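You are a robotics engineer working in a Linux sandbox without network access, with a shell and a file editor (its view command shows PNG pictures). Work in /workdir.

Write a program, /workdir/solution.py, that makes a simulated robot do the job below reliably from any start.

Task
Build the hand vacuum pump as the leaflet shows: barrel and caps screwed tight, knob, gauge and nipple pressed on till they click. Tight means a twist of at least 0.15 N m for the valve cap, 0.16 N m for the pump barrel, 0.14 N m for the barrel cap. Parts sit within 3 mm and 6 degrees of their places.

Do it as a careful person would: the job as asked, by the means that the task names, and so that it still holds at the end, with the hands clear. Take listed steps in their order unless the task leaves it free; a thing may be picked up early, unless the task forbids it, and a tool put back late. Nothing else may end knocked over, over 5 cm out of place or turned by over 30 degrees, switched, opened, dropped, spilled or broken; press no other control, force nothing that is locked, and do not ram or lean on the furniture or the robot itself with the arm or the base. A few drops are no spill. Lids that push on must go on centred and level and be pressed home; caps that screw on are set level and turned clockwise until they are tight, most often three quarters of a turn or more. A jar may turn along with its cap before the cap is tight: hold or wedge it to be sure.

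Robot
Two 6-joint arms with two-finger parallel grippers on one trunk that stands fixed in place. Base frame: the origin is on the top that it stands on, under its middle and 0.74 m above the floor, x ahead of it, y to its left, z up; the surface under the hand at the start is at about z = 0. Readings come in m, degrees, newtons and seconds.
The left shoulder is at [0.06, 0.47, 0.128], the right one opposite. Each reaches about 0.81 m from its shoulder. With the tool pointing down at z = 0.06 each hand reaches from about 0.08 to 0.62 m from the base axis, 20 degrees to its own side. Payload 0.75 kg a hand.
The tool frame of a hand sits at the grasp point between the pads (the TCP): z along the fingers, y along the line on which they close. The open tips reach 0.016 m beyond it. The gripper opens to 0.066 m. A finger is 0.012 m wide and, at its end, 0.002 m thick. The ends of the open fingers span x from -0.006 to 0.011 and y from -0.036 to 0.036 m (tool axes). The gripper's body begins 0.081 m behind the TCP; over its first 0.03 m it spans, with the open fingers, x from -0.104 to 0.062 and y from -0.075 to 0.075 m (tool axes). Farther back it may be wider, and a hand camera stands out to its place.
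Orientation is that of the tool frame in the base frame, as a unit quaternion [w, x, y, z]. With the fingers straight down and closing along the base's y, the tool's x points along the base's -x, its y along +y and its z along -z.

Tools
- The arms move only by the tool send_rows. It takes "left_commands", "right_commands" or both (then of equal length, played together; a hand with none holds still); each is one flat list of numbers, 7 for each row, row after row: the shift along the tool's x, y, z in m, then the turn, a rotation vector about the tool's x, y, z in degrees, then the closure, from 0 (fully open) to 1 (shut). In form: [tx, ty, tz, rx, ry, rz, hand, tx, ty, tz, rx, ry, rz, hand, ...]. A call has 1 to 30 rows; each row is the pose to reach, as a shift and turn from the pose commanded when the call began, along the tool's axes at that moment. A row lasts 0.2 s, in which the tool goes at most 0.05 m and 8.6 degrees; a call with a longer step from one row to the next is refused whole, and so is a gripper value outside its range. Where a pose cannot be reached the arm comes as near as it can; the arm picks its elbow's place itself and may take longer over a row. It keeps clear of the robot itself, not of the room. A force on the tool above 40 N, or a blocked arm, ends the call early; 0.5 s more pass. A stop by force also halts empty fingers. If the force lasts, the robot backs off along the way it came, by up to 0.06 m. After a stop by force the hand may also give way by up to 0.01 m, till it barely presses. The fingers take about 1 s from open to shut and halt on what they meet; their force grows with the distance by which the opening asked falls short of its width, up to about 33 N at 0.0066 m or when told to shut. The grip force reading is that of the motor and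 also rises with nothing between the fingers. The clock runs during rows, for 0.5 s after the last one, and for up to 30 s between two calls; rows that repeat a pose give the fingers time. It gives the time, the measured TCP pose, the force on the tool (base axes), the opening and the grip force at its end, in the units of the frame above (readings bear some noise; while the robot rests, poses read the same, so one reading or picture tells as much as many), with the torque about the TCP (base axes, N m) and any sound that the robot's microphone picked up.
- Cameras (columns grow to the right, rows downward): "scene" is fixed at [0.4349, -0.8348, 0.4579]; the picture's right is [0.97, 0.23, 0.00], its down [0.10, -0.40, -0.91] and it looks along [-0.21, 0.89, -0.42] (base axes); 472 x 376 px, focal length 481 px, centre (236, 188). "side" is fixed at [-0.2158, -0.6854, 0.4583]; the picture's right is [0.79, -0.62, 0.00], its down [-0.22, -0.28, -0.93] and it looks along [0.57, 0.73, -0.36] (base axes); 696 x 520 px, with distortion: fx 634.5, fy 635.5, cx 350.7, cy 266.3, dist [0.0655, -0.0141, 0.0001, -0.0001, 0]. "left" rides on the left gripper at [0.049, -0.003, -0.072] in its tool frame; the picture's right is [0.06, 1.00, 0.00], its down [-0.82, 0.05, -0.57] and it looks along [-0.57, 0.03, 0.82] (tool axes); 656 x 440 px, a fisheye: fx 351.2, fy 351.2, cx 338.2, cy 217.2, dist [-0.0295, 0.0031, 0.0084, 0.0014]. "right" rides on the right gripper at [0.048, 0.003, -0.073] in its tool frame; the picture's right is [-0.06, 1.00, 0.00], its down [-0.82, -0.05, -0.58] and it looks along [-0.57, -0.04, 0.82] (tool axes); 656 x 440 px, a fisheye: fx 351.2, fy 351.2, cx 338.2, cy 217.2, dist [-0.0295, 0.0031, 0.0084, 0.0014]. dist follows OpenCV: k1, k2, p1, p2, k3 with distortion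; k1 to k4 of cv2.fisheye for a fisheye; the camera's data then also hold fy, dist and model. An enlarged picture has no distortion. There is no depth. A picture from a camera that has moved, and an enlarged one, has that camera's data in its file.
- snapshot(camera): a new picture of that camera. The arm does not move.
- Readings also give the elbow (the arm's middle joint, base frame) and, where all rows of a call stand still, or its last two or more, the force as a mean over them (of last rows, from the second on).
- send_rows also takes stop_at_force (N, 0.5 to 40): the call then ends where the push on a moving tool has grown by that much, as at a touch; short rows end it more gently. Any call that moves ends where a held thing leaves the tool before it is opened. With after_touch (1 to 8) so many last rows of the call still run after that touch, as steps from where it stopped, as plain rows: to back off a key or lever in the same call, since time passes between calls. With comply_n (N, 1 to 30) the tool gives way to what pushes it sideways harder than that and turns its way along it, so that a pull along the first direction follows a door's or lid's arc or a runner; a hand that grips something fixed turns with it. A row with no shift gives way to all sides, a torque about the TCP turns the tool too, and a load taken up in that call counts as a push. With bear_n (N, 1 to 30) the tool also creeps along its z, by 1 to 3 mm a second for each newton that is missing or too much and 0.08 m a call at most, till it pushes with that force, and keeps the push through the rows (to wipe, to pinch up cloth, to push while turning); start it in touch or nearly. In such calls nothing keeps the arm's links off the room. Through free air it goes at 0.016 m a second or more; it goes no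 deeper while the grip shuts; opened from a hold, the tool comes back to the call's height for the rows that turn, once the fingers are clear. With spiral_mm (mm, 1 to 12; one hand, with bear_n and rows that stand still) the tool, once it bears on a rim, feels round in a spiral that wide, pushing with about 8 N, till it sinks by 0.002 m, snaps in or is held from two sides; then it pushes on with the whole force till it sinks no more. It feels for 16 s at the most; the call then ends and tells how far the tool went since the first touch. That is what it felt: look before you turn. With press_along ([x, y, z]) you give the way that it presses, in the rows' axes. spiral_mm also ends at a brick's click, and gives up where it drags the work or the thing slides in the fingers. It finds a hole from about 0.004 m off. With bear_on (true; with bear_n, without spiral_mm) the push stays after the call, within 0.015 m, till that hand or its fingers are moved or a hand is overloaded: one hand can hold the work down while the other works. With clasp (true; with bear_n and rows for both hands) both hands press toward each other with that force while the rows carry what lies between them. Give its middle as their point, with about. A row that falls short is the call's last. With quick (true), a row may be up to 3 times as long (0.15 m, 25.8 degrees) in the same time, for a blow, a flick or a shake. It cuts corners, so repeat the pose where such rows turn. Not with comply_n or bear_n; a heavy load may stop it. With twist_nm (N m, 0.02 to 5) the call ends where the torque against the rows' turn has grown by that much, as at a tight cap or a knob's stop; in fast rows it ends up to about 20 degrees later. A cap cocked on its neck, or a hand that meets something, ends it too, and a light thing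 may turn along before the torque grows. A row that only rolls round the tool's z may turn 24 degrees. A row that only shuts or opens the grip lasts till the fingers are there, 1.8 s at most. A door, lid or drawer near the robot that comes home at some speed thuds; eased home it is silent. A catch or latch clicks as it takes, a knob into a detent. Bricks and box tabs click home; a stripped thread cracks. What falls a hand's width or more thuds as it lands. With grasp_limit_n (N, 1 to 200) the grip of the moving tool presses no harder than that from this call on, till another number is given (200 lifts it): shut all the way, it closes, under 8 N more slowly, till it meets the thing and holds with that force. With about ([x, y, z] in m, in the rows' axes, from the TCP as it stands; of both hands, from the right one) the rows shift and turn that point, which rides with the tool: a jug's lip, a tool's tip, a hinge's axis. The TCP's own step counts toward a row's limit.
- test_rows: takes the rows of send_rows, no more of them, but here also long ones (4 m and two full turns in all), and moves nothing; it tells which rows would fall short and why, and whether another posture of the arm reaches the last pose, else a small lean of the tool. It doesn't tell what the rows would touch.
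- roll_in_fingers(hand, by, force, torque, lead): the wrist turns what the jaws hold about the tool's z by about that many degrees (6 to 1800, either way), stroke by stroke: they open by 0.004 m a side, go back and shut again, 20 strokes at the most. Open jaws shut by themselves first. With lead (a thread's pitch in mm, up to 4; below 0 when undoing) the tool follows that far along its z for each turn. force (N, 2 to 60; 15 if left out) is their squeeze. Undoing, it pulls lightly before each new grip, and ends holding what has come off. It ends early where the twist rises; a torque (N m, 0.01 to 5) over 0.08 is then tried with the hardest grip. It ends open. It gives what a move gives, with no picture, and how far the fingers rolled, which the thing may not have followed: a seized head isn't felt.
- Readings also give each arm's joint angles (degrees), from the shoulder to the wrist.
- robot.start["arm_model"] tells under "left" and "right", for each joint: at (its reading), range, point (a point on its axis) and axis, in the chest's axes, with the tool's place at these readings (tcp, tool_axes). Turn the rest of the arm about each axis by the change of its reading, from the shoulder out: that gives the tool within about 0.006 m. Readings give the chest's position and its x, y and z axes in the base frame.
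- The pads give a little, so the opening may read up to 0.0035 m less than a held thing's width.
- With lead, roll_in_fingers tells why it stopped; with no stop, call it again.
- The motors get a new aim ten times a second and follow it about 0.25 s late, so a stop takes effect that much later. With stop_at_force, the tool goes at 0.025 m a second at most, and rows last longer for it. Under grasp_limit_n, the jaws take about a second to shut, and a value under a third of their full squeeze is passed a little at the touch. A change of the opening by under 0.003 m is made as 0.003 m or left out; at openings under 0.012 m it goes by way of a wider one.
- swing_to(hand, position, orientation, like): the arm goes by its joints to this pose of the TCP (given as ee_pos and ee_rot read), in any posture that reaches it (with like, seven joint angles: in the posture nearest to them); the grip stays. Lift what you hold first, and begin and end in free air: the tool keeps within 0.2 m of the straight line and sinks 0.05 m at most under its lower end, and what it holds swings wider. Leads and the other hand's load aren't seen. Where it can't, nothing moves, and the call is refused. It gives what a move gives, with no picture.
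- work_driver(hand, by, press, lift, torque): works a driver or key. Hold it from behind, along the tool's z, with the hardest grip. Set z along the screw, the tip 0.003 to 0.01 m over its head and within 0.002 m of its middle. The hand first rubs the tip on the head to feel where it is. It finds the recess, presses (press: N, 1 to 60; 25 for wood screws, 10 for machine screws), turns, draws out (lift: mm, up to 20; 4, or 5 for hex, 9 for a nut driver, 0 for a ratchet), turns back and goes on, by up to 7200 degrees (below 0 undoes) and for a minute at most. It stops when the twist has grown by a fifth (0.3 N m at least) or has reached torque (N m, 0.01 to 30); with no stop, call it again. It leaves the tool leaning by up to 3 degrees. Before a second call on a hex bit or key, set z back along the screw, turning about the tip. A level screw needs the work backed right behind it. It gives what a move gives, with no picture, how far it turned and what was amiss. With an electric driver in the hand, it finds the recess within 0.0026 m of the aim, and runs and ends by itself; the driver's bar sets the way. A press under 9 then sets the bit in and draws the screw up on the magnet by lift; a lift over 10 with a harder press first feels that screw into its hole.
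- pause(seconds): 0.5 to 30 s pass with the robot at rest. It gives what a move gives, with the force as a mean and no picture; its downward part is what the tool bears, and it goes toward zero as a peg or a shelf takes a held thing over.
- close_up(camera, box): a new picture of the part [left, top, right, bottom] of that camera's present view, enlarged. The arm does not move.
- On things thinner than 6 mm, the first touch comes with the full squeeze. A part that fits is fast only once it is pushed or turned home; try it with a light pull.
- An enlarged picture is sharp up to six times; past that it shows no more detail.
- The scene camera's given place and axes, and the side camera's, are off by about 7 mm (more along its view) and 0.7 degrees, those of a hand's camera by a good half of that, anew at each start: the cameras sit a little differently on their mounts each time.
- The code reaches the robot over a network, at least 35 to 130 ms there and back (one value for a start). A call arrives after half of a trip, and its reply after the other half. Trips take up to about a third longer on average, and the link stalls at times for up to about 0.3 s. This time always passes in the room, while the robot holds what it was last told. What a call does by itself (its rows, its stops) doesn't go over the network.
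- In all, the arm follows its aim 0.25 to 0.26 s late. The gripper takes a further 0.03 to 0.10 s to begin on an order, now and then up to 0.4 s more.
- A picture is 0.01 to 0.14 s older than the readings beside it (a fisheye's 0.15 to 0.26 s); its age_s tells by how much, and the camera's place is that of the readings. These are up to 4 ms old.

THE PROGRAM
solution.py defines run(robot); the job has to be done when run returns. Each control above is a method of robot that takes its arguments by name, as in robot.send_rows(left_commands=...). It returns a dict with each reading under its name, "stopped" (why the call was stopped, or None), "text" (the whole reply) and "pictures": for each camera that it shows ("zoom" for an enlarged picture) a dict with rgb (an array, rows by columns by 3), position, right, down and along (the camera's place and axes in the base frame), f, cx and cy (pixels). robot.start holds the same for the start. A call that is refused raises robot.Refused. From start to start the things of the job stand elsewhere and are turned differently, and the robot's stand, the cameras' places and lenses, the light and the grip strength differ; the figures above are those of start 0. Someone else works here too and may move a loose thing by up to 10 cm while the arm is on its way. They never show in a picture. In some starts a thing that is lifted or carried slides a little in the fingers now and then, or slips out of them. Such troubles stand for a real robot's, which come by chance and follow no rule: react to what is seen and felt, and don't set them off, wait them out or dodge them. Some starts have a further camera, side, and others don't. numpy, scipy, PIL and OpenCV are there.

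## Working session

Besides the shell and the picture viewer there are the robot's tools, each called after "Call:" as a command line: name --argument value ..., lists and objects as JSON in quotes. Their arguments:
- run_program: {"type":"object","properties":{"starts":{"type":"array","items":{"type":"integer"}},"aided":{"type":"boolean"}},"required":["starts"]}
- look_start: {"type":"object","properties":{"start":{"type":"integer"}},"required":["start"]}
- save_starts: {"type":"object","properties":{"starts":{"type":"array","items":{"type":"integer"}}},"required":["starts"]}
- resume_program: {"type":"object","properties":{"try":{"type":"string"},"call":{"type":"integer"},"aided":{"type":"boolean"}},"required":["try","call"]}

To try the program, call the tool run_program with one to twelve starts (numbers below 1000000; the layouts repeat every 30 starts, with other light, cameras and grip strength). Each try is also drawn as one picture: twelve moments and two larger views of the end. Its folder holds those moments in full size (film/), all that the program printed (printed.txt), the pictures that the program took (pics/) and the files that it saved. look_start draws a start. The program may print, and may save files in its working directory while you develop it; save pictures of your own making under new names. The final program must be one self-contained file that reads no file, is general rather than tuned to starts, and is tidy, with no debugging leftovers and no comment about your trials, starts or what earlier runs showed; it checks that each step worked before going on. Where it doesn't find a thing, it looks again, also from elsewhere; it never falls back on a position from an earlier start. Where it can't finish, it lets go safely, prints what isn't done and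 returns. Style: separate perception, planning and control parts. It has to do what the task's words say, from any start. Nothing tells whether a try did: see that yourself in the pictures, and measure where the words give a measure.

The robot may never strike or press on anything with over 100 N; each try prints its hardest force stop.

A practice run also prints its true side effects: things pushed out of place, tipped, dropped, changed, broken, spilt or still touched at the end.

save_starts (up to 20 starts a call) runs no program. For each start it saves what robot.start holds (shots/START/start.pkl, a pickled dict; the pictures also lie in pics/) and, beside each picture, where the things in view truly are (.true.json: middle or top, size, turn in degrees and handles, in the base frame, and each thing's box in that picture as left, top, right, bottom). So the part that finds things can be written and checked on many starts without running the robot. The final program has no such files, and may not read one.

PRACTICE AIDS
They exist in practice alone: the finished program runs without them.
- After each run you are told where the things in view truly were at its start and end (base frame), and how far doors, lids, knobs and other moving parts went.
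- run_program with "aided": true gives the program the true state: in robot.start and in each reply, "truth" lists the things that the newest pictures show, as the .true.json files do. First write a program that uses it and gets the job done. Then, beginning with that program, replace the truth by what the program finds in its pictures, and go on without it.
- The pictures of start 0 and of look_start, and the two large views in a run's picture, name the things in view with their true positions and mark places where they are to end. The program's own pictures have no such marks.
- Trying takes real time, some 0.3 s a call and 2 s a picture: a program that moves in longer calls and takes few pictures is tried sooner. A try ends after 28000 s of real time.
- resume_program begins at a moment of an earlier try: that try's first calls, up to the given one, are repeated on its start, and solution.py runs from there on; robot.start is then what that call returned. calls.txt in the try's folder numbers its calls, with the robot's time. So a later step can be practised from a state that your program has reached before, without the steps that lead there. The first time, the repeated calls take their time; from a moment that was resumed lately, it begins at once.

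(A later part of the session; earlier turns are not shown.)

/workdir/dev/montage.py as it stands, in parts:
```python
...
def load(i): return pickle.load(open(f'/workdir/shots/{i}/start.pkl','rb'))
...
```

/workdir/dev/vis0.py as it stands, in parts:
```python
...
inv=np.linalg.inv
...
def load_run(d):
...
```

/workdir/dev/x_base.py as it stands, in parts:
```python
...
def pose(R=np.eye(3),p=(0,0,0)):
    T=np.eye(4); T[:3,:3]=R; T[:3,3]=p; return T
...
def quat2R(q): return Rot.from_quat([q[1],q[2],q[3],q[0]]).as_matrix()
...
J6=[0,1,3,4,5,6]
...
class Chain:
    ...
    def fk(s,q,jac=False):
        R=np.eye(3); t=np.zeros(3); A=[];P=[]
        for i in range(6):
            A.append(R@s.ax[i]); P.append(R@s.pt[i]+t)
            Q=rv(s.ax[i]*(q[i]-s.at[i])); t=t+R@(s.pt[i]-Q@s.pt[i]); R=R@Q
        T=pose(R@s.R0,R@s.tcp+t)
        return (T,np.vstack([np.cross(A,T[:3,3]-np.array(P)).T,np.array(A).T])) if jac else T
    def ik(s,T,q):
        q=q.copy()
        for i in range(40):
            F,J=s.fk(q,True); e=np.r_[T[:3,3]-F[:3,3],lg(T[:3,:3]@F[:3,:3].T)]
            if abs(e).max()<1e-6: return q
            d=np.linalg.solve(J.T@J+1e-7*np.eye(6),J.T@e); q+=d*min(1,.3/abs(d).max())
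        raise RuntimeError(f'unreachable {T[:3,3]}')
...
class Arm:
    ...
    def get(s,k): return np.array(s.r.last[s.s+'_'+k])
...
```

View /workdir/dev/img/a.png

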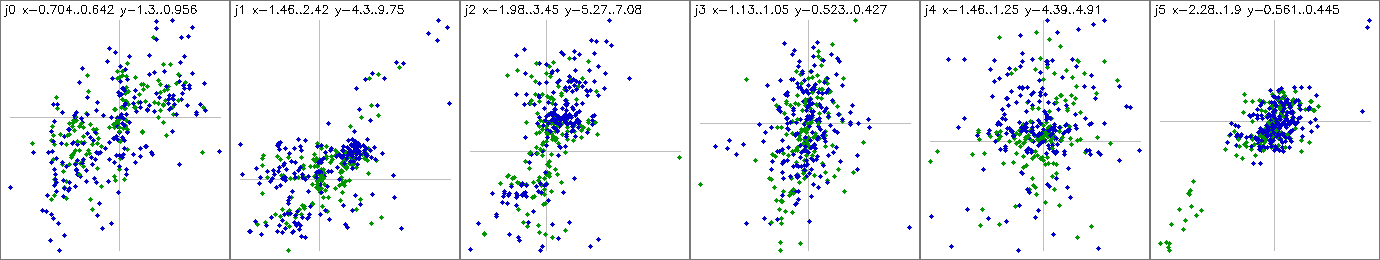

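View /workdir/dev/img/b.png

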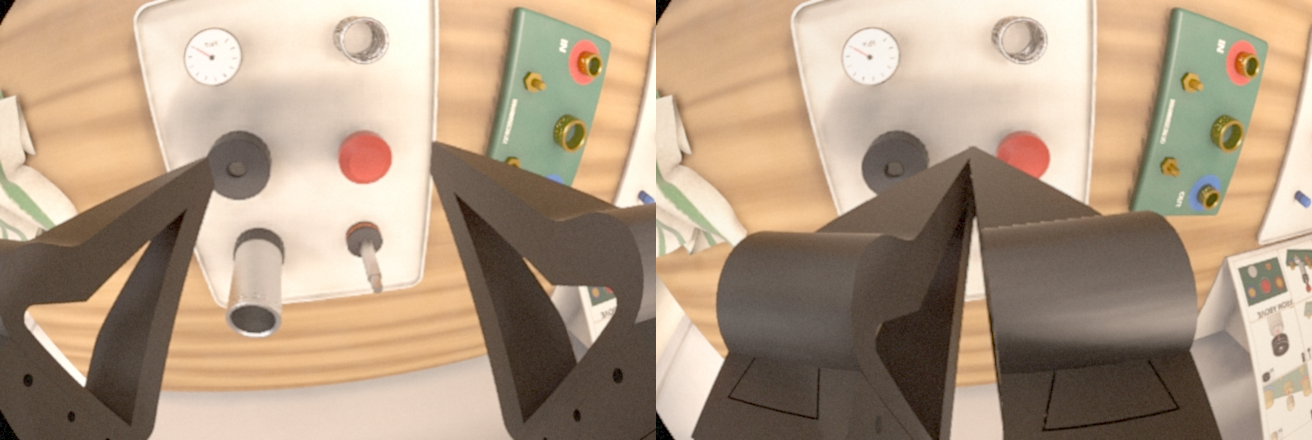

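```bash
cd /workdir; cat > dev/k2.py <<'E'
import sys; sys.path.insert(0,'dev')
from x_base import *; from plot import *
st=pickle.load(open('runs/018_start10/log.pkl','rb'))[0][2]
for run,idx in(('019',list(range(20,26))+list(range(126,132))),('020',[46,47,48]),('017',range(110,115)),('015',range(81,85))):
    L=pickle.load(open(f'runs/{run}_start10/log.pkl','rb'))
    for i in idx:
        n,a,r,t=L[i]
        s,T=r['cmd']; K=Chain(st,s); q=K.ik(pose(quat2R(r[s+'_ee_rot']),r[s+'_ee_pos']),np.radians(r[s+'_joint angles'])[J6])
        c=K.ik(T,q); J=K.fk(q,True)[1]
        print(run,i,'lag',np.degrees(c-q),'lever',-J[2],'F',np.array(r[s+'_force']),'tau',-J[:3].T@r[s+'_force'])
L=pickle.load(open(f'runs/020_start10/log.pkl','rb'))
for i in(9,10,13,16,19,50,52,54,56): print(L[i][2]['right_joint angles'],L[i][2]['time_s'],L[i][2].get('right_mean force'))
print(L[10][2]['text']); print({k:v for k,v in L[10][2].items() if 'left' not in k and 'right' not in k and k!='text'})
E
python dev/k2.py
```

```text
019 20 lag [-0.09 -0.66  0.78 -0.31 -0.30  0.48] lever [-0.00  0.56  0.38  0.01  0.08  0.00] F [  5.50  10.40   2.60] tau [-0.34  1.06  3.50 -0.01  2.36  0.00]
019 21 lag [ 0.10  0.99  0.73 -0.38  0.07  0.52] lever [-0.00  0.56  0.38  0.01  0.08  0.00] F [  1.70   4.30  12.30] tau [-0.41  6.76  5.69  0.05  1.87  0.00]
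019 22 lag [ 0.04  1.43  1.34 -0.37 -0.13  0.45] lever [-0.00  0.56  0.38  0.01  0.09  0.00] F [-0.50 -1.00 12.90] tau [ 0.05  7.30  4.72  0.16  0.92  0.00]
019 23 lag [-0.21  2.21  1.28 -0.22  0.10  0.20] lever [-0.00  0.56  0.39  0.01  0.09  0.00] F [-2.60 -2.00 17.30] tau [-0.68  9.84  6.04 -0.00  1.02  0.00]
019 24 lag [-0.40  2.42  1.33 -0.22  0.43  0.14] lever [-0.00  0.56  0.39  0.01  0.09  0.00] F [-0.20 -0.70  8.40] tau [ 0.10  4.76  3.11  0.13  0.64  0.00]
019 25 lag [-0.35  2.38  0.85 -0.28  0.80  0.10] lever [-0.00  0.56  0.39  0.01  0.09  0.00] F [-4.20 -3.10 16.20] tau [-1.14  9.24  5.19 -0.15  0.65  0.00]
019 126 lag [-0.41  0.66  0.93 -0.03 -0.49 -0.15] lever [-0.00  0.56  0.38  0.01  0.08  0.00] F [ 0.70  2.50  5.50] tau [-0.38  2.97  2.61 -0.03  0.91  0.00]
019 127 lag [-0.39  0.74  1.50 -0.10 -1.02  0.28] lever [-0.00  0.56  0.38  0.01  0.08  0.00] F [-0.30  3.00  8.20] tau [-1.01  4.49  3.63 -0.19  1.14  0.00]
019 128 lag [-0.46  1.21  1.16 -0.05 -0.20  0.24] lever [-0.00  0.56  0.38  0.01  0.09  0.00] F [  2.80   7.30  12.10] tau [-0.74  6.45  6.23 -0.03  2.44  0.00]
019 129 lag [-0.42  1.56  1.55 -0.02 -0.65 -0.23] lever [-0.00  0.56  0.39  0.01  0.09  0.00] F [  2.40   3.90  13.30] tau [ 0.04  7.27  6.07  0.21  1.97  0.00]
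019 130 lag [-0.44  2.02  1.62 -0.13 -0.40 -0.42] lever [-0.00  0.56  0.39  0.01  0.09  0.00] F [  0.50   4.50  16.60] tau [-1.05  9.16  7.30 -0.08  2.23  0.00]
019 131 lag [-0.50  2.19  1.68 -0.13 -0.52 -0.08] lever [-0.00  0.56  0.39  0.01  0.09  0.00] F [-1.80  0.10 14.90] tau [-0.90  8.41  5.61 -0.08  1.20  0.00]
020 46 lag [ 0.06  0.50  0.63  0.09 -0.18 -0.53] lever [-0.00  0.52  0.32 -0.08  0.02  0.00] F [-0.60  0.00  2.40] tau [-0.25  1.21  0.64 -0.23 -0.07  0.00]
020 47 lag [ 0.18  0.85  0.71  0.18 -0.33 -0.69] lever [-0.00  0.52  0.32 -0.08  0.02  0.00] F [-0.50 -2.20  6.80] tau [ 0.48  3.40  1.61 -0.33 -0.12  0.00]
020 48 lag [ 0.09  1.21  0.74 -0.15 -0.70 -0.46] lever [-0.00  0.52  0.32 -0.08  0.02  0.00] F [ 0.70 -2.00 10.40] tau [ 0.93  5.35  3.08 -0.61  0.18  0.00]
017 110 lag [ 0.14  0.59  0.53  0.04  0.05 -0.05] lever [ 0.00  0.54  0.30  0.00  0.00 -0.00] F [ 2.90 -3.80  5.80] tau [ 0.23  3.45  2.91  0.12  0.96 -0.00]
017 111 lag [ 0.15  0.78  0.89 -0.11 -0.51  0.37] lever [ 0.00  0.54  0.30  0.00  0.00 -0.00] F [-2.60  3.70  7.60] tau [-0.13  3.82  1.13 -0.02 -0.89 -0.00]
017 112 lag [ 0.00  0.93  0.94 -0.33 -0.83  0.14] lever [ 0.00  0.54  0.30  0.00  0.00 -0.00] F [ 1.40 -2.70 11.40] tau [-0.13  6.36  4.14  0.00  0.61  0.00]
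017 113 lag [ 0.03  1.10  1.30 -0.36 -1.37 -0.30] lever [ 0.00  0.54  0.30  0.00  0.00 -0.00] F [-1.40 -0.20 12.50] tau [-0.70  6.72  3.56 -0.21 -0.10  0.00]
017 114 lag [-0.00  1.49  0.46 -0.35 -0.91 -0.35] lever [ 0.00  0.54  0.30  0.00  0.00 -0.00] F [-1.60  0.50 13.40] tau [-0.59  7.13  3.63 -0.17 -0.24  0.00]
015 81 lag [ 0.34  0.59  0.31  0.32 -0.03 -0.17] lever [ 0.00  0.50  0.29  0.01  0.00 -0.00] F [ 1.70 -2.10  3.20] tau [ 0.29  1.76  1.67  0.14  0.52 -0.00]
015 82 lag [ 0.15  0.68  0.70  0.32 -0.50 -0.44] lever [ 0.00  0.50  0.29  0.01  0.00 -0.00] F [ 3.20 -4.70  9.70] tau [ 0.38  5.18  4.40  0.22  1.12 -0.00]
015 83 lag [ 0.31  0.95  1.03  0.23 -1.03 -0.23] lever [ 0.00  0.50  0.29  0.00  0.00 -0.00] F [ 0.60 -1.40 11.60] tau [-0.04  5.87  3.77  0.04  0.31  0.00]
015 84 lag [ 0.34  1.20  1.28  0.44 -0.94 -0.22] lever [ 0.00  0.50  0.29  0.01  0.00 -0.00] F [  1.40   0.40  13.50] tau [ 0.71  6.75  3.98  0.35  0.08 -0.00]
[60.3, 29.5, 0.0, 56.7, -3.5, 73.8, 5.8] 384.9 None
[60.3, 28.8, 0.0, 58.8, -3.5, 71.4, 5.8] 387.4 [4.26, 6.09, 14.06]
[60.3, 27.7, 0.0, 61.1, -3.6, 68.8, 6.1] 390.1 [2.04, 1.89, 20.73]
[60.4, 27.3, 0.0, 62.0, -3.7, 67.3, 6.2] 392.8 [0.77, -0.13, 28.57]
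[60.6, 26.8, 0.0, 63.1, -3.7, 64.9, 6.4] 395.5 [1.07, 0.97, 34.8]
[42.8, 29.4, 0.0, 89.5, 39.5, 49.0, -81.5] 427.8 [0.12, -2.01, 10.59]
[42.7, 29.4, 0.0, 89.7, 40.1, 48.8, -82.2] 430.4 [-1.66, -5.16, 15.01]
[42.6, 29.4, 0.0, 89.9, 40.7, 48.6, -82.8] 433.0 [-4.44, -9.11, 20.48]
[42.7, 30.0, 0.0, 90.2, 42.1, 48.0, -84.5] 435.6 [-9.25, -15.16, 27.67]
time_s: 387.4
left_ee_pos: [0.2507, 0.1998, 0.1917]
left_ee_rot: [0.011, 0.488, 0.873, 0.007]
left_force: [0.6, -2.1, -0.7]
left_mean force: [0.77, -1.47, -0.17]
left_torque: [-0.01, 0.04, 0.02]
left_gripper_width: 0.0657
left_grasp_force: 0.0
left_joint angles: [55.6, -5.4, 0.0, 103.3, -1.3, 81.5, -2.7]
left_elbow: [0.0778, 0.4439, 0.4321]
right_ee_pos: [0.3513, 0.0178, 0.1884]
right_ee_rot: [0.169, -0.453, 0.872, 0.075]
right_force: [4.4, 5.2, 15.7]
right_mean force: [4.26, 6.09, 14.06]
right_torque: [-0.24, 0.14, 0.05]
right_gripper_width: 0.0
right_grasp_force: 21.8
right_joint angles: [60.3, 28.8, 0.0, 58.8, -3.5, 71.4, 5.8]
right_elbow: [0.1569, -0.2989, 0.362]
right joints allow a turn about the tool's z of: [170.0, -180.0]
chest position: [0.0001, 0.0, 0.1278]
chest axes: [[1.0, 0.0, 0.0001], [0.0, 1.0, 0.0], [-0.0001, 0.0, 1.0]]
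heard: snap
{'stopped': None, 'time_s': 387.4, 'chest position': [0.0001, 0.0, 0.1278], 'chest axes': [[1.0, 0.0, 0.0001], [0.0, 1.0, 0.0], [-0.0001, 0.0, 1.0]], 'heard': 'snap', 'truth': [{'name': 'pump foot', 'centre': [0.344, -0.005, 0.018], 'size': [0.196, 0.118, 0.036], 'yaw': -6.0, 'tilt': 0, 'foot_top_z': [0.0, 0.036]}, {'name': 'inlet valve', 'centre': [0.355, 0.213, 0.017], 'size': [0.015, 0.015, 0.026], 'yaw': -91.0, 'tilt': 0, 'foot_top_z': [0.004, 0.03]}, {'name': 'outlet valve', 'centre': [0.443, 0.212, 0.017], 'size': [0.015, 0.015, 0.026], 'yaw': -91.0, 'tilt': 0, 'foot_top_z': [0.004, 0.03]}, {'name': 'piston spring', 'centre': [0.347, 0.015, 0.055], 'size': [0.031, 0.031, 0.042], 'yaw': -80.0, 'tilt': 0, 'foot_top_z': [0.034, 0.076]}, {'name': 'piston', 'centre': [0.346, 0.015, 0.113], 'size': [0.033, 0.033, 0.073], 'yaw': -71.0, 'tilt': 2, 'foot_top_z': [0.076, 0.15]}, {'name': 'valve cap', 'centre': [0.326, 0.462, 0.015], 'size': [0.032, 0.032, 0.029], 'yaw': -173.0, 'tilt': 0, 'foot_top_z': [0.0, 0.029]}, {'name': 'valve cap', 'centre': [0.356, 0.309, 0.019], 'size': [0.032, 0.032, 0.029], 'yaw': -91.0, 'tilt': 0, 'foot_top_z': [0.004, 0.033]}, {'name': 'pump barrel', 'centre': [0.346, 0.014, 0.063], 'size': [0.047, 0.047, 0.09], 'yaw': -65.0, 'tilt': 0, 'foot_top_z': [0.018, 0.108]}, {'name': 'barrel cap', 'centre': [0.346, 0.014, 0.106], 'size': [0.052, 0.052, 0.02], 'yaw': -129.0, 'tilt': 0, 'foot_top_z': [0.096, 0.116]}, {'name': 'pump knob', 'centre': [0.347, 0.016, 0.153], 'size': [0.04, 0.04, 0.034], 'yaw': -69.0, 'tilt': 3, 'foot_top_z': [0.135, 0.172]}, {'name': 'vacuum gauge', 'centre': [0.273, -0.282, 0.019], 'size': [0.04, 0.04, 0.029], 'yaw': -89.0, 'tilt': 0, 'foot_top_z': [0.004, 0.033]}, {'name': 'hose nipple', 'centre': [0.444, 0.308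, 0.021], 'size': [0.022, 0.022, 0.035], 'yaw': -91.0, 'tilt': 0, 'foot_top_z': [0.004, 0.039]}, {'name': 'pump valve tray', 'centre': [0.368, 0.261, 0.006], 'size': [0.22, 0.3, 0.011], 'yaw': -91.0, 'tilt': 0, 'foot_top_z': [0.0, 0.011]}, {'name': 'pump barrel tray', 'centre': [0.372, -0.232, 0.006], 'size': [0.22, 0.3, 0.011], 'yaw': -89.0, 'tilt': 0, 'foot_top_z': [0.0, 0.011]}, {'name': 'hand pump leaflet', 'centre': [0.627, 0.31, 0.133], 'size': [0.42, 0.193, 0.265], 'yaw': -90.0, 'tilt': 0, 'foot_top_z': [0.0, 0.265]}], 'pictures': {}, 'real': 4.296415328979492, 'cmd': ('right', array([[-0.54, -0.82,  0.20,  0.35],
       [-0.78,  0.58,  0.24,  0.02],
       [-0.32, -0.03, -0.95,  0.18],
       [ 0.00,  0.00,  0.00,  1.00]])), 'true': array([[-0.53, -0.82,  0.21,  0.35],
       [-0.76,  0.57,  0.31,  0.02],
       [-0.37,  0.01, -0.93,  0.19],
       [ 0.00,  0.00,  0.00,  1.00]])}
```

```bash
cd /workdir; python - <<'E'
import pickle,collections,os
for run in('017','018','019'):
    L=pickle.load(open(f'runs/{run}_start10/log.pkl','rb')); d=collections.defaultdict(lambda:[0,0])
    for n,a,r,t in L[1:]: d[n][0]+=1; d[n][1]+=r['real']
    print(run,dict(d),[r['time_s'] for n,a,r,t in L if 'time_s' in r][-1])
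for r in('004_start0','004_start10'): print(r,[(f,int(os.path.getmtime(f'runs/{r}/{f}'))%10000) for f in os.listdir('runs/'+r)])
E
nproc
```

```text
017 {'send_rows': [141, 221.71171164512634], 'snapshot': [22, 16.667369604110718]} 218.2
018 {'send_rows': [103, 174.88486123085022], 'snapshot': [24, 16.400373697280884]} 172.4
019 {'send_rows': [114, 210.80980944633484], 'snapshot': [27, 19.066233158111572]} 376.3
004_start0 [('s_piston.png', 8697), ('film', 8706), ('s_piston_spring.png', 8697), ('calls.txt', 0), ('solution.py', 8695), ('s_vacuum_gauge.png', 8699), ('s_barrel_cap.png', 8698), ('l_b.png', 8702), ('s_pump_knob.png', 8699), ('printed.txt', 8696), ('l_a.png', 8701), ('pics', 8702), ('s_pump_barrel.png', 8698), ('film.png', 0)]
004_start10 [('s_piston.png', 8697), ('film', 8705), ('s_piston_spring.png', 8697), ('calls.txt', 0), ('solution.py', 8695), ('s_vacuum_gauge.png', 8699), ('s_barrel_cap.png', 8698), ('l_b.png', 8702), ('s_pump_knob.png', 8698), ('printed.txt', 8696), ('l_a.png', 8701), ('pics', 8702), ('s_pump_barrel.png', 8698), ('film.png', 0)]
2
```

```bash
mkdir -p /workdir/src; cd /workdir; cat > src/a_geometry.py <<'E'
"""Builds the hand vacuum pump of the leaflet with two arms and their hand cameras.

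Perception fits the outlines of the known parts to the pictures and calibrates both arms on the
pump's foot.  Planning chooses arms, grasps and collision-free routes.  Control moves the soft,
rubbing joints precisely.  The job at the end of the file ties these together, step by step.
Lengths are in metres and angles in radians unless a name or comment says otherwise.
"""
import itertools
from dataclasses import dataclass, field

import cv2
import numpy as np
from numpy.linalg import inv, norm
from scipy.spatial import ConvexHull
from scipy.spatial.transform import Rotation

MM = 0.001
DEG = np.pi / 180
UP = np.array([0.0, 0.0, 1.0])
SIDES = ("left", "right")


class Trouble(Exception):
    """A step that could not be done."""


# ======================================================================================
# Geometry
# ======================================================================================

def rotation(vector):
    return Rotation.from_rotvec(vector).as_matrix()


def rotation_vector(matrix):
    return Rotation.from_matrix(matrix).as_rotvec()


def pose(position=(0, 0, 0), axes=np.eye(3)):
    result = np.eye(4)
    result[:3, :3], result[:3, 3] = axes, position
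    return result


def motion(six):
    """The pose of a shift and a rotation vector."""
    return pose(six[:3], rotation(six[3:]))


def motion_vector(transform):
    return np.r_[transform[:3, 3], rotation_vector(transform[:3, :3])]


def raised(transform, height):
    return pose(UP * height) @ transform


def between(first, last, share):
    return first @ motion(motion_vector(inv(first) @ last) * share)


def apply(transform, points):
    return np.asarray(points) @ transform[:3, :3].T + transform[:3, 3]


def adjoint(transform):
    """Carries small motions from the transform's own frame into its parent frame."""
    axes, position = transform[:3, :3], transform[:3, 3]
    return np.block([[axes, np.cross(position, axes.T).T], [np.zeros((3, 3)), axes]])


def orthonormal(matrix):
    left, _, right = np.linalg.svd(matrix)
    return left @ right


def unit(vectors):
    return vectors / np.maximum(norm(vectors, axis=-1, keepdims=True), 1e-12)


def heading(angle):
    return np.stack([np.cos(angle), np.sin(angle), np.zeros_like(angle)], -1)


def wrapped(angle):
    return (angle + np.pi) % (2 * np.pi) - np.pi


def tilt_of(transform):
    return np.arccos(np.clip(transform[2, 2], -1, 1))


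def ramp(values, zero, one):
    return np.clip((values - zero) / (one - zero), 0, 1)


E
python - <<'E'
import sys; sys.path.insert(0,'dev')
from vis0 import *
L,V=load_run('runs/008_start10')
Z=[x for x in V if x['cam']=='zoom']
idx=[10,13,17,11,14,15,16,12,23,24,26,27]
ims=[cv2.resize(Z[i]['pic']['rgb'],(260,260),interpolation=cv2.INTER_AREA)[::-1,::-1] for i in idx]
cv2.imwrite('dev/img/a.png',np.vstack([np.hstack(ims[:6]),np.hstack(ims[6:])])[:,:,::-1])
E
```

```text
(no output)
```

View /workdir/dev/img/a.png

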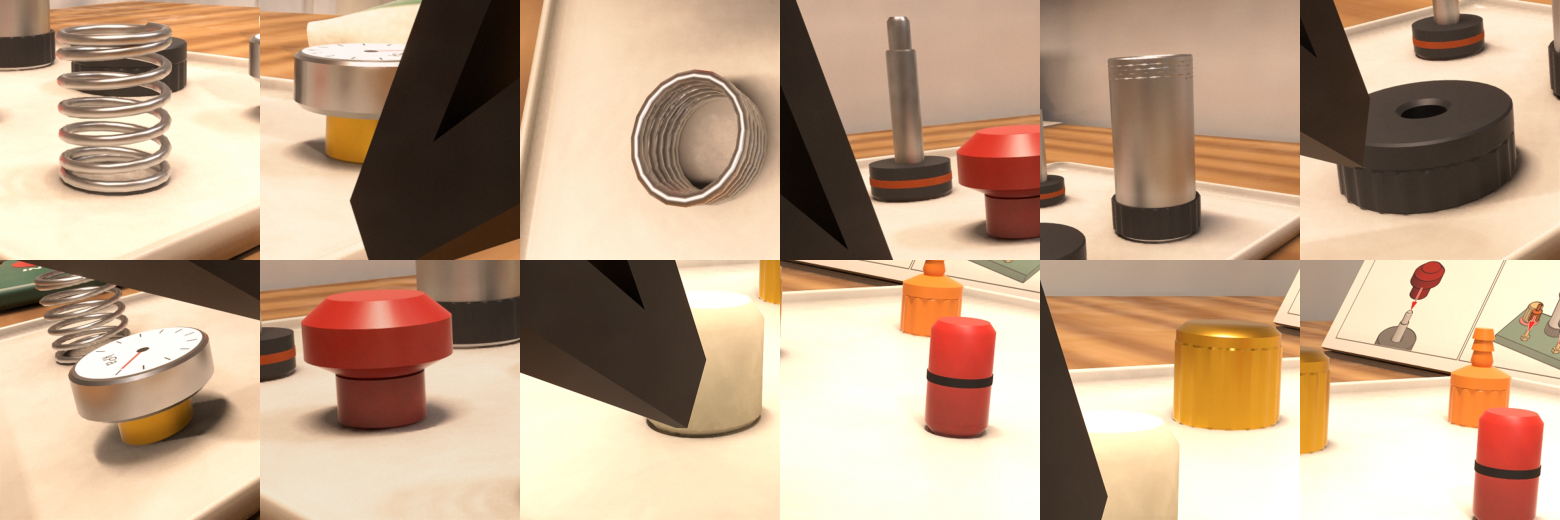

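```bash
cd /workdir; ls; ls dev src; cat src/a_geometry.py; cat dev/x_base.py
```

```text
dev
pics
runs
shots
solution.py
src
start0
dev:
a1.py
a2.py
a3.py
b1.py
b2.py
b3.py
b4.py
b5.py
b6.py
b7.py
b8.py
b9.py
c1.py
c2.py
e1.py
e2.py
e3.py
e4.py
exp_base.py
foot_views.pkl
footg.pkl
img
k1.py
k2.py
kin.py
kin_data.pkl
last.sh
montage.py
plot.py
r1.py
truth.py
vis0.py
x1.py
x2.py
x3.py
x4.py
x5.py
x6.py
x7.py
x8.py
x_base.py
x_model10.py

src:
a_geometry.py
"""Builds the hand vacuum pump of the leaflet with two arms and their hand cameras.

Perception fits the outlines of the known parts to the pictures and calibrates both arms on the
pump's foot.  Planning chooses arms, grasps and collision-free routes.  Control moves the soft,
rubbing joints precisely.  The job at the end of the file ties these together, step by step.
Lengths are in metres and angles in radians unless a name or comment says otherwise.
"""
import itertools
from dataclasses import dataclass, field

import cv2
import numpy as np
from numpy.linalg import inv, norm
from scipy.spatial import ConvexHull
from scipy.spatial.transform import Rotation

MM = 0.001
DEG = np.pi / 180
UP = np.array([0.0, 0.0, 1.0])
SIDES = ("left", "right")


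class Trouble(Exception):
    """A step that could not be done."""


# ======================================================================================
# Geometry
# ======================================================================================

def rotation(vector):
    return Rotation.from_rotvec(vector).as_matrix()


def rotation_vector(matrix):
    return Rotation.from_matrix(matrix).as_rotvec()


def pose(position=(0, 0, 0), axes=np.eye(3)):
    result = np.eye(4)
    result[:3, :3], result[:3, 3] = axes, position
    return result


def motion(six):
    """The pose of a shift and a rotation vector."""
    return pose(six[:3], rotation(six[3:]))


def motion_vector(transform):
    return np.r_[transform[:3, 3], rotation_vector(transform[:3, :3])]


def raised(transform, height):
    return pose(UP * height) @ transform


def between(first, last, share):
    return first @ motion(motion_vector(inv(first) @ last) * share)


def apply(transform, points):
    return np.asarray(points) @ transform[:3, :3].T + transform[:3, 3]


def adjoint(transform):
    """Carries small motions from the transform's own frame into its parent frame."""
    axes, position = transform[:3, :3], transform[:3, 3]
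    return np.block([[axes, np.cross(position, axes.T).T], [np.zeros((3, 3)), axes]])


def orthonormal(matrix):
    left, _, right = np.linalg.svd(matrix)
    return left @ right


def unit(vectors):
    return vectors / np.maximum(norm(vectors, axis=-1, keepdims=True), 1e-12)


def heading(angle):
    return np.stack([np.cos(angle), np.sin(angle), np.zeros_like(angle)], -1)


def wrapped(angle):
    return (angle + np.pi) % (2 * np.pi) - np.pi


def tilt_of(transform):
    return np.arccos(np.clip(transform[2, 2], -1, 1))


def ramp(values, zero, one):
    return np.clip((values - zero) / (one - zero), 0, 1)


import numpy as np, cv2, pickle, time, traceback
from scipy.spatial.transform import Rotation as Rot
np.set_printoptions(precision=2,suppress=True,linewidth=200,floatmode='fixed',sign=' ')
inv=np.linalg.inv
def rv(v): return cv2.Rodrigues(np.asarray(v,float))[0]
def lg(R): return Rot.from_matrix(R).as_rotvec()
def pose(R=np.eye(3),p=(0,0,0)):
    T=np.eye(4); T[:3,:3]=R; T[:3,3]=p; return T
def orth(R):
    U,_,V=np.linalg.svd(R); return U@V
DOWN=np.diag([-1.,1,-1])
def quat2R(q): return Rot.from_quat([q[1],q[2],q[3],q[0]]).as_matrix()
def ori(yaw=0,pitch=0,roll=0):
    return rv([0,0,np.radians(yaw)])@rv([0,np.radians(-pitch),0])@rv([np.radians(roll),0,0])@DOWN
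def at(p,*o): return pose(ori(*o),p)
def up(T,d): return pose(p=(0,0,d))@T
def between(A,B,f): return pose(A[:3,:3]@rv(lg(A[:3,:3].T@B[:3,:3])*f),A[:3,3]+(B[:3,3]-A[:3,3])*f)
J6=[0,1,3,4,5,6]
class Log:
    def __init__(s,robot):
        s.r=robot; s.start=robot.start; s.Refused=robot.Refused; s.log=[('start',{},s.strip(robot.start),None)]; s.last=robot.start; s.tag=None; s.f=open('notes.txt','w')
    def strip(s,r):
        o={k:v for k,v in r.items() if k!='pictures'}
        o['pictures']={c:{k:v for k,v in p.items() if k!='rgb'} for c,p in r.get('pictures',{}).items()}
        return o
    def note(s,*a): print(f'[{len(s.log)-1}]',*a,file=s.f,flush=True)
    def __getattr__(s,n):
        f=getattr(s.r,n)
        def g(**k):
            t=time.time(); r=f(**k); o=s.strip(r); o['real']=time.time()-t; s.log.append((n,k,o,s.tag))
            if 'left_ee_pos' in r: s.last=r
            extra=[l for l in r['text'].split('\n') if l and not l.startswith(('time_s','left_','right_','chest','left j','right j'))]
            if extra and n not in('snapshot','close_up'): s.note(n,'>>',' | '.join(extra))
            return r
        return g
    def dump(s): pickle.dump(s.log,open('log.pkl','wb'))
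class Chain:
    def __init__(s,start,side):
        m=start['arm_model'][side]; c=np.array(start['chest position'])
        s.at=np.radians(m['at'])[J6]; s.pt=np.array(m['point'])[J6]+c; ax=np.array(m['axis'])[J6]; s.ax=ax/np.linalg.norm(ax,axis=1)[:,None]
        s.tcp=np.array(m['tcp'])+c; s.R0=orth(np.array(m['tool_axes']).T)
    def fk(s,q,jac=False):
        R=np.eye(3); t=np.zeros(3); A=[];P=[]
        for i in range(6):
            A.append(R@s.ax[i]); P.append(R@s.pt[i]+t)
            Q=rv(s.ax[i]*(q[i]-s.at[i])); t=t+R@(s.pt[i]-Q@s.pt[i]); R=R@Q
        T=pose(R@s.R0,R@s.tcp+t)
        return (T,np.vstack([np.cross(A,T[:3,3]-np.array(P)).T,np.array(A).T])) if jac else T
    def ik(s,T,q):
        q=q.copy()
        for i in range(40):
            F,J=s.fk(q,True); e=np.r_[T[:3,3]-F[:3,3],lg(T[:3,:3]@F[:3,:3].T)]
            if abs(e).max()<1e-6: return q
            d=np.linalg.solve(J.T@J+1e-7*np.eye(6),J.T@e); q+=d*min(1,.3/abs(d).max())
        raise RuntimeError(f'unreachable {T[:3,3]}')
BAND=np.radians([.33,.62,.42,.1,.1,.22])
class Arm:
    def __init__(s,r,side,dq):
        s.r=r; s.s=side; s.K=Chain(r.start,side); s.dq=np.radians(dq); s.g=1-r.start[side+'_gripper_width']/.066 ; s.cmd=s.read(); s.band=BAND.copy(); s.mid=np.zeros(6)
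        s.g=float(np.clip(s.g,0,1))
    def get(s,k): return np.array(s.r.last[s.s+'_'+k])
    def read(s): return pose(quat2R(s.get('ee_rot')),s.get('ee_pos'))
    def q(s): return s.K.ik(s.read(),np.radians(s.get('joint angles'))[J6])
    def true(s): return s.K.fk(s.q()+s.dq)
    def rows(s,Ts,gs=None,learn=.6,**k):
        out=[]; q=s.q(); c=q
        for i,T in enumerate(Ts):
            D=inv(s.cmd)@T; out+=[*D[:3,3],*np.degrees(lg(D[:3,:3])),s.g if gs is None else gs[i]]
            c=s.K.ik(T,c); q=np.clip(q,c-s.band,c+s.band)
        r=s.r.send_rows(**{s.s+'_commands':[float(x) for x in out]},**k); s.cmd=Ts[-1]
        s.r.log[-1][2]['cmd']=(s.s,s.cmd.copy()); s.r.log[-1][2]['true']=s.true()
        if r['stopped']: s.r.note('STOP',r['stopped']); s.cmd=s.read()
        elif learn: s.cmd=s.K.fk(c+learn*(s.q()-q))
        return r
    def anchor(s):
        s.cmd=s.read()
    def go(s,T,g=None,step=.03,hold=0,**k):
        if g is not None: s.g=g
        G=s.K.fk(s.K.ik(T,s.q())-s.dq+s.mid); D=inv(s.cmd)@G
        n=int(max(1,np.ceil(np.linalg.norm(D[:3,3])/step),np.ceil(np.degrees(np.linalg.norm(lg(D[:3,:3])))/8)))
        Ts=[between(s.cmd,G,(i+1)/n) for i in range(n)]+[G]*hold
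        r=s.rows(Ts[:30],**k)
        if n>30: return s.go(T,g,step,hold,**k)
        return r
    def glide(s,T,step=.004,hold=0,relax=False,frac=1.,**k):
        q=s.q()+s.dq; A=s.K.fk(q); D=inv(A)@T
        n=int(np.clip(np.ceil(max(np.linalg.norm(D[:3,3]),np.linalg.norm(lg(D[:3,:3]))*.1)/step),1,26)); qs=[q]
        for i in range(n): qs.append(s.K.ik(between(A,T,(i+1)/n),qs[-1]))
        qs=np.array(qs); d=np.diff(qs,axis=0); sg=np.clip(d*n/np.radians(.04),-1,1)
        C=list(qs[1:]-s.dq+s.mid+sg*s.band*frac); C+=[C[-1]]*hold
        if relax: C.append(qs[-1]-s.dq+s.mid)
        r=s.rows([s.K.fk(c) for c in C],**k); s.last_sg=sg[-1]; s.qerr=s.q()+s.dq-qs[-1]
        return r
    def err(s,T):
        A=s.true(); return np.r_[(A[:3,3]-T[:3,3])*1000,np.degrees(lg(A[:3,:3]@T[:3,:3].T))]
    def settle(s,T,n=3,tol=.5):
        for i in range(n):
            s.glide(T); e=s.err(T); s.r.note('  settle',s.s,e,'sg',s.last_sg.round().astype(int),np.degrees(s.qerr))
            if abs(e).max()<tol: break
    def grip(s,g,n=1,**k):
        s.g=g; r=s.rows([s.cmd]*n,learn=0,**k); s.r.note('grip',s.s,g,'w',s.get('gripper_width')*1000,'f',s.get('grasp_force')); return r
    def state(s,t=''):
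        T=s.true(); s.r.note(t,s.s,T[:3,3]*1000,'F',s.get('force'),'M',s.get('torque'),'w',round(float(s.get('gripper_width'))*1000,1))
    def snap(s,tag=None):
        s.r.tag=tag; p=s.r.snapshot(camera=s.s)['pictures'][s.s]; s.r.tag=None; return p
DQ=dict(left=[-.44,-.09,.34,1.39,-.13,3.11],right=[-.39,-.35,.54,1.83,-.95,-.73])
def truth(r,name,cam='scene'):
    return [(t['centre'],t['yaw'],t['tilt'],t['foot_top_z']) for t in r.snapshot(camera=cam)['truth'] if t['name']==name]
def descend(a,T,hs=(.02,.01,.004,0)):
    for h in hs: a.glide(up(T,h))
    a.r.note('  arrived',a.err(T))
def pickup(a,xy,z,yaw,w,lim=200,pitch=0):
    T=at([*xy,z],yaw,pitch); P=a.true(); P[2,3]=max(P[2,3],.15); a.go(P); G=T.copy(); G[2,3]=.15; a.go(G,g=max(0,1-(w+.016)/.066)); a.go(up(T,.04)); descend(a,T)
    a.grip(1,grasp_limit_n=lim); a.state('held'); a.snap('held'); a.glide(up(T,.03)); a.go(G); a.state('lifted')
def bring(a,xy,z,yaw,pitch=0,via=None):
    T=at([*xy,z],yaw,pitch); G=up(T,.02); P=a.true(); P[2,3]=max(P[2,3],G[2,3]); a.go(P)
    if via is not None: a.go(via)
    a.go(G); descend(a,T,(.013,.007,.003,0)); a.snap('over'); return T
def push(a,T,ds):
    for d in ds:
        a.glide(up(T,-d),learn=0); a.r.note('   push',d*1000,a.err(up(T,-d)),'z %.1f'%(a.true()[2,3]*1000),'F',a.get('force'),'w',a.get('gripper_width'))
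def release(a,w):
    a.glide(up(a.true(),.0005),learn=0); a.grip(max(0,1-(w+.012)/.066)); a.glide(up(a.true(),.03)); P=a.true(); S=np.array([.06,.47 if a.s=='left' else -.47,0]); d=S-P[:3,3]; d[2]=0; a.go(pose(p=d*.12+[0,0,.05])@P)
Fo=pose(rv([0,0,np.radians(-7)]),[0.3443,-0.0057,0])
def fxy(x,y): return (Fo@[x/1000,y/1000,0,1])[:2]
IN,OUT,CB,NP,GP=fxy(-68.1,23),fxy(68.1,23),fxy(0,19),fxy(-38.85,-36.92),fxy(38.85,-36.92)
def run(robot):
    L=Log(robot)
    try: main(L)
    except Exception: L.note(traceback.format_exc())
    finally: L.dump()
def spin(a,deg,per=6,dz=0,**k):
    n=int(np.ceil(abs(deg)/per)); Ts=[a.cmd@pose(rv([0,0,np.radians(deg)*(i+1)/n]),[0,0,dz*(i+1)/n]) for i in range(n)]
    return a.rows(Ts,learn=0,**k)
def turnlog(a,deg,steps,lead=0.,**k):
    for i in range(steps):
        spin(a,deg,dz=lead*deg/360,**k); T=a.true()
        a.r.note('  turn',a.get('joint angles')[6],'lag %.2f'%np.degrees(a.K.ik(a.cmd,a.q())[5]-a.q()[5]),T[:3,3]*1000,'F',a.get('force'),'M',a.get('torque'),a.get('gripper_width'))
def rewind(a,w,deg):
    a.grip(max(0,1-(w+.012)/.066)); spin(a,-deg,20); a.grip(1)
def screw(a,w,name,lead=.002,strokes=6,tw=.12,span=300,after=8):
    sg=1 if a.s=='left' else -1
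    for k in range(strokes):
        room=sg*a.get('joint angles')[6]+160
        r=spin(a,room,12,dz=lead*room/360,twist_nm=tw)
        a.r.note('stroke',round(room),'->',a.get('joint angles')[6],a.true()[:3,3]*1000,'F',a.get('force'),'M',a.get('torque'),truth(a.r,name,a.s))
        if r['stopped']:
            turnlog(a,3,after); a.r.note(truth(a.r,name,a.s)); break
        rewind(a,w,span)
def spiral(a,n=8,mm=4,pitch=0):
    d=a.cmd[:3,:3].T@[0,0,-1]
    a.rows([a.cmd]*2,learn=0,bear_n=n,spiral_mm=mm,press_along=[float(x) for x in d]); a.state('spiral'); a.cmd=a.read()
```

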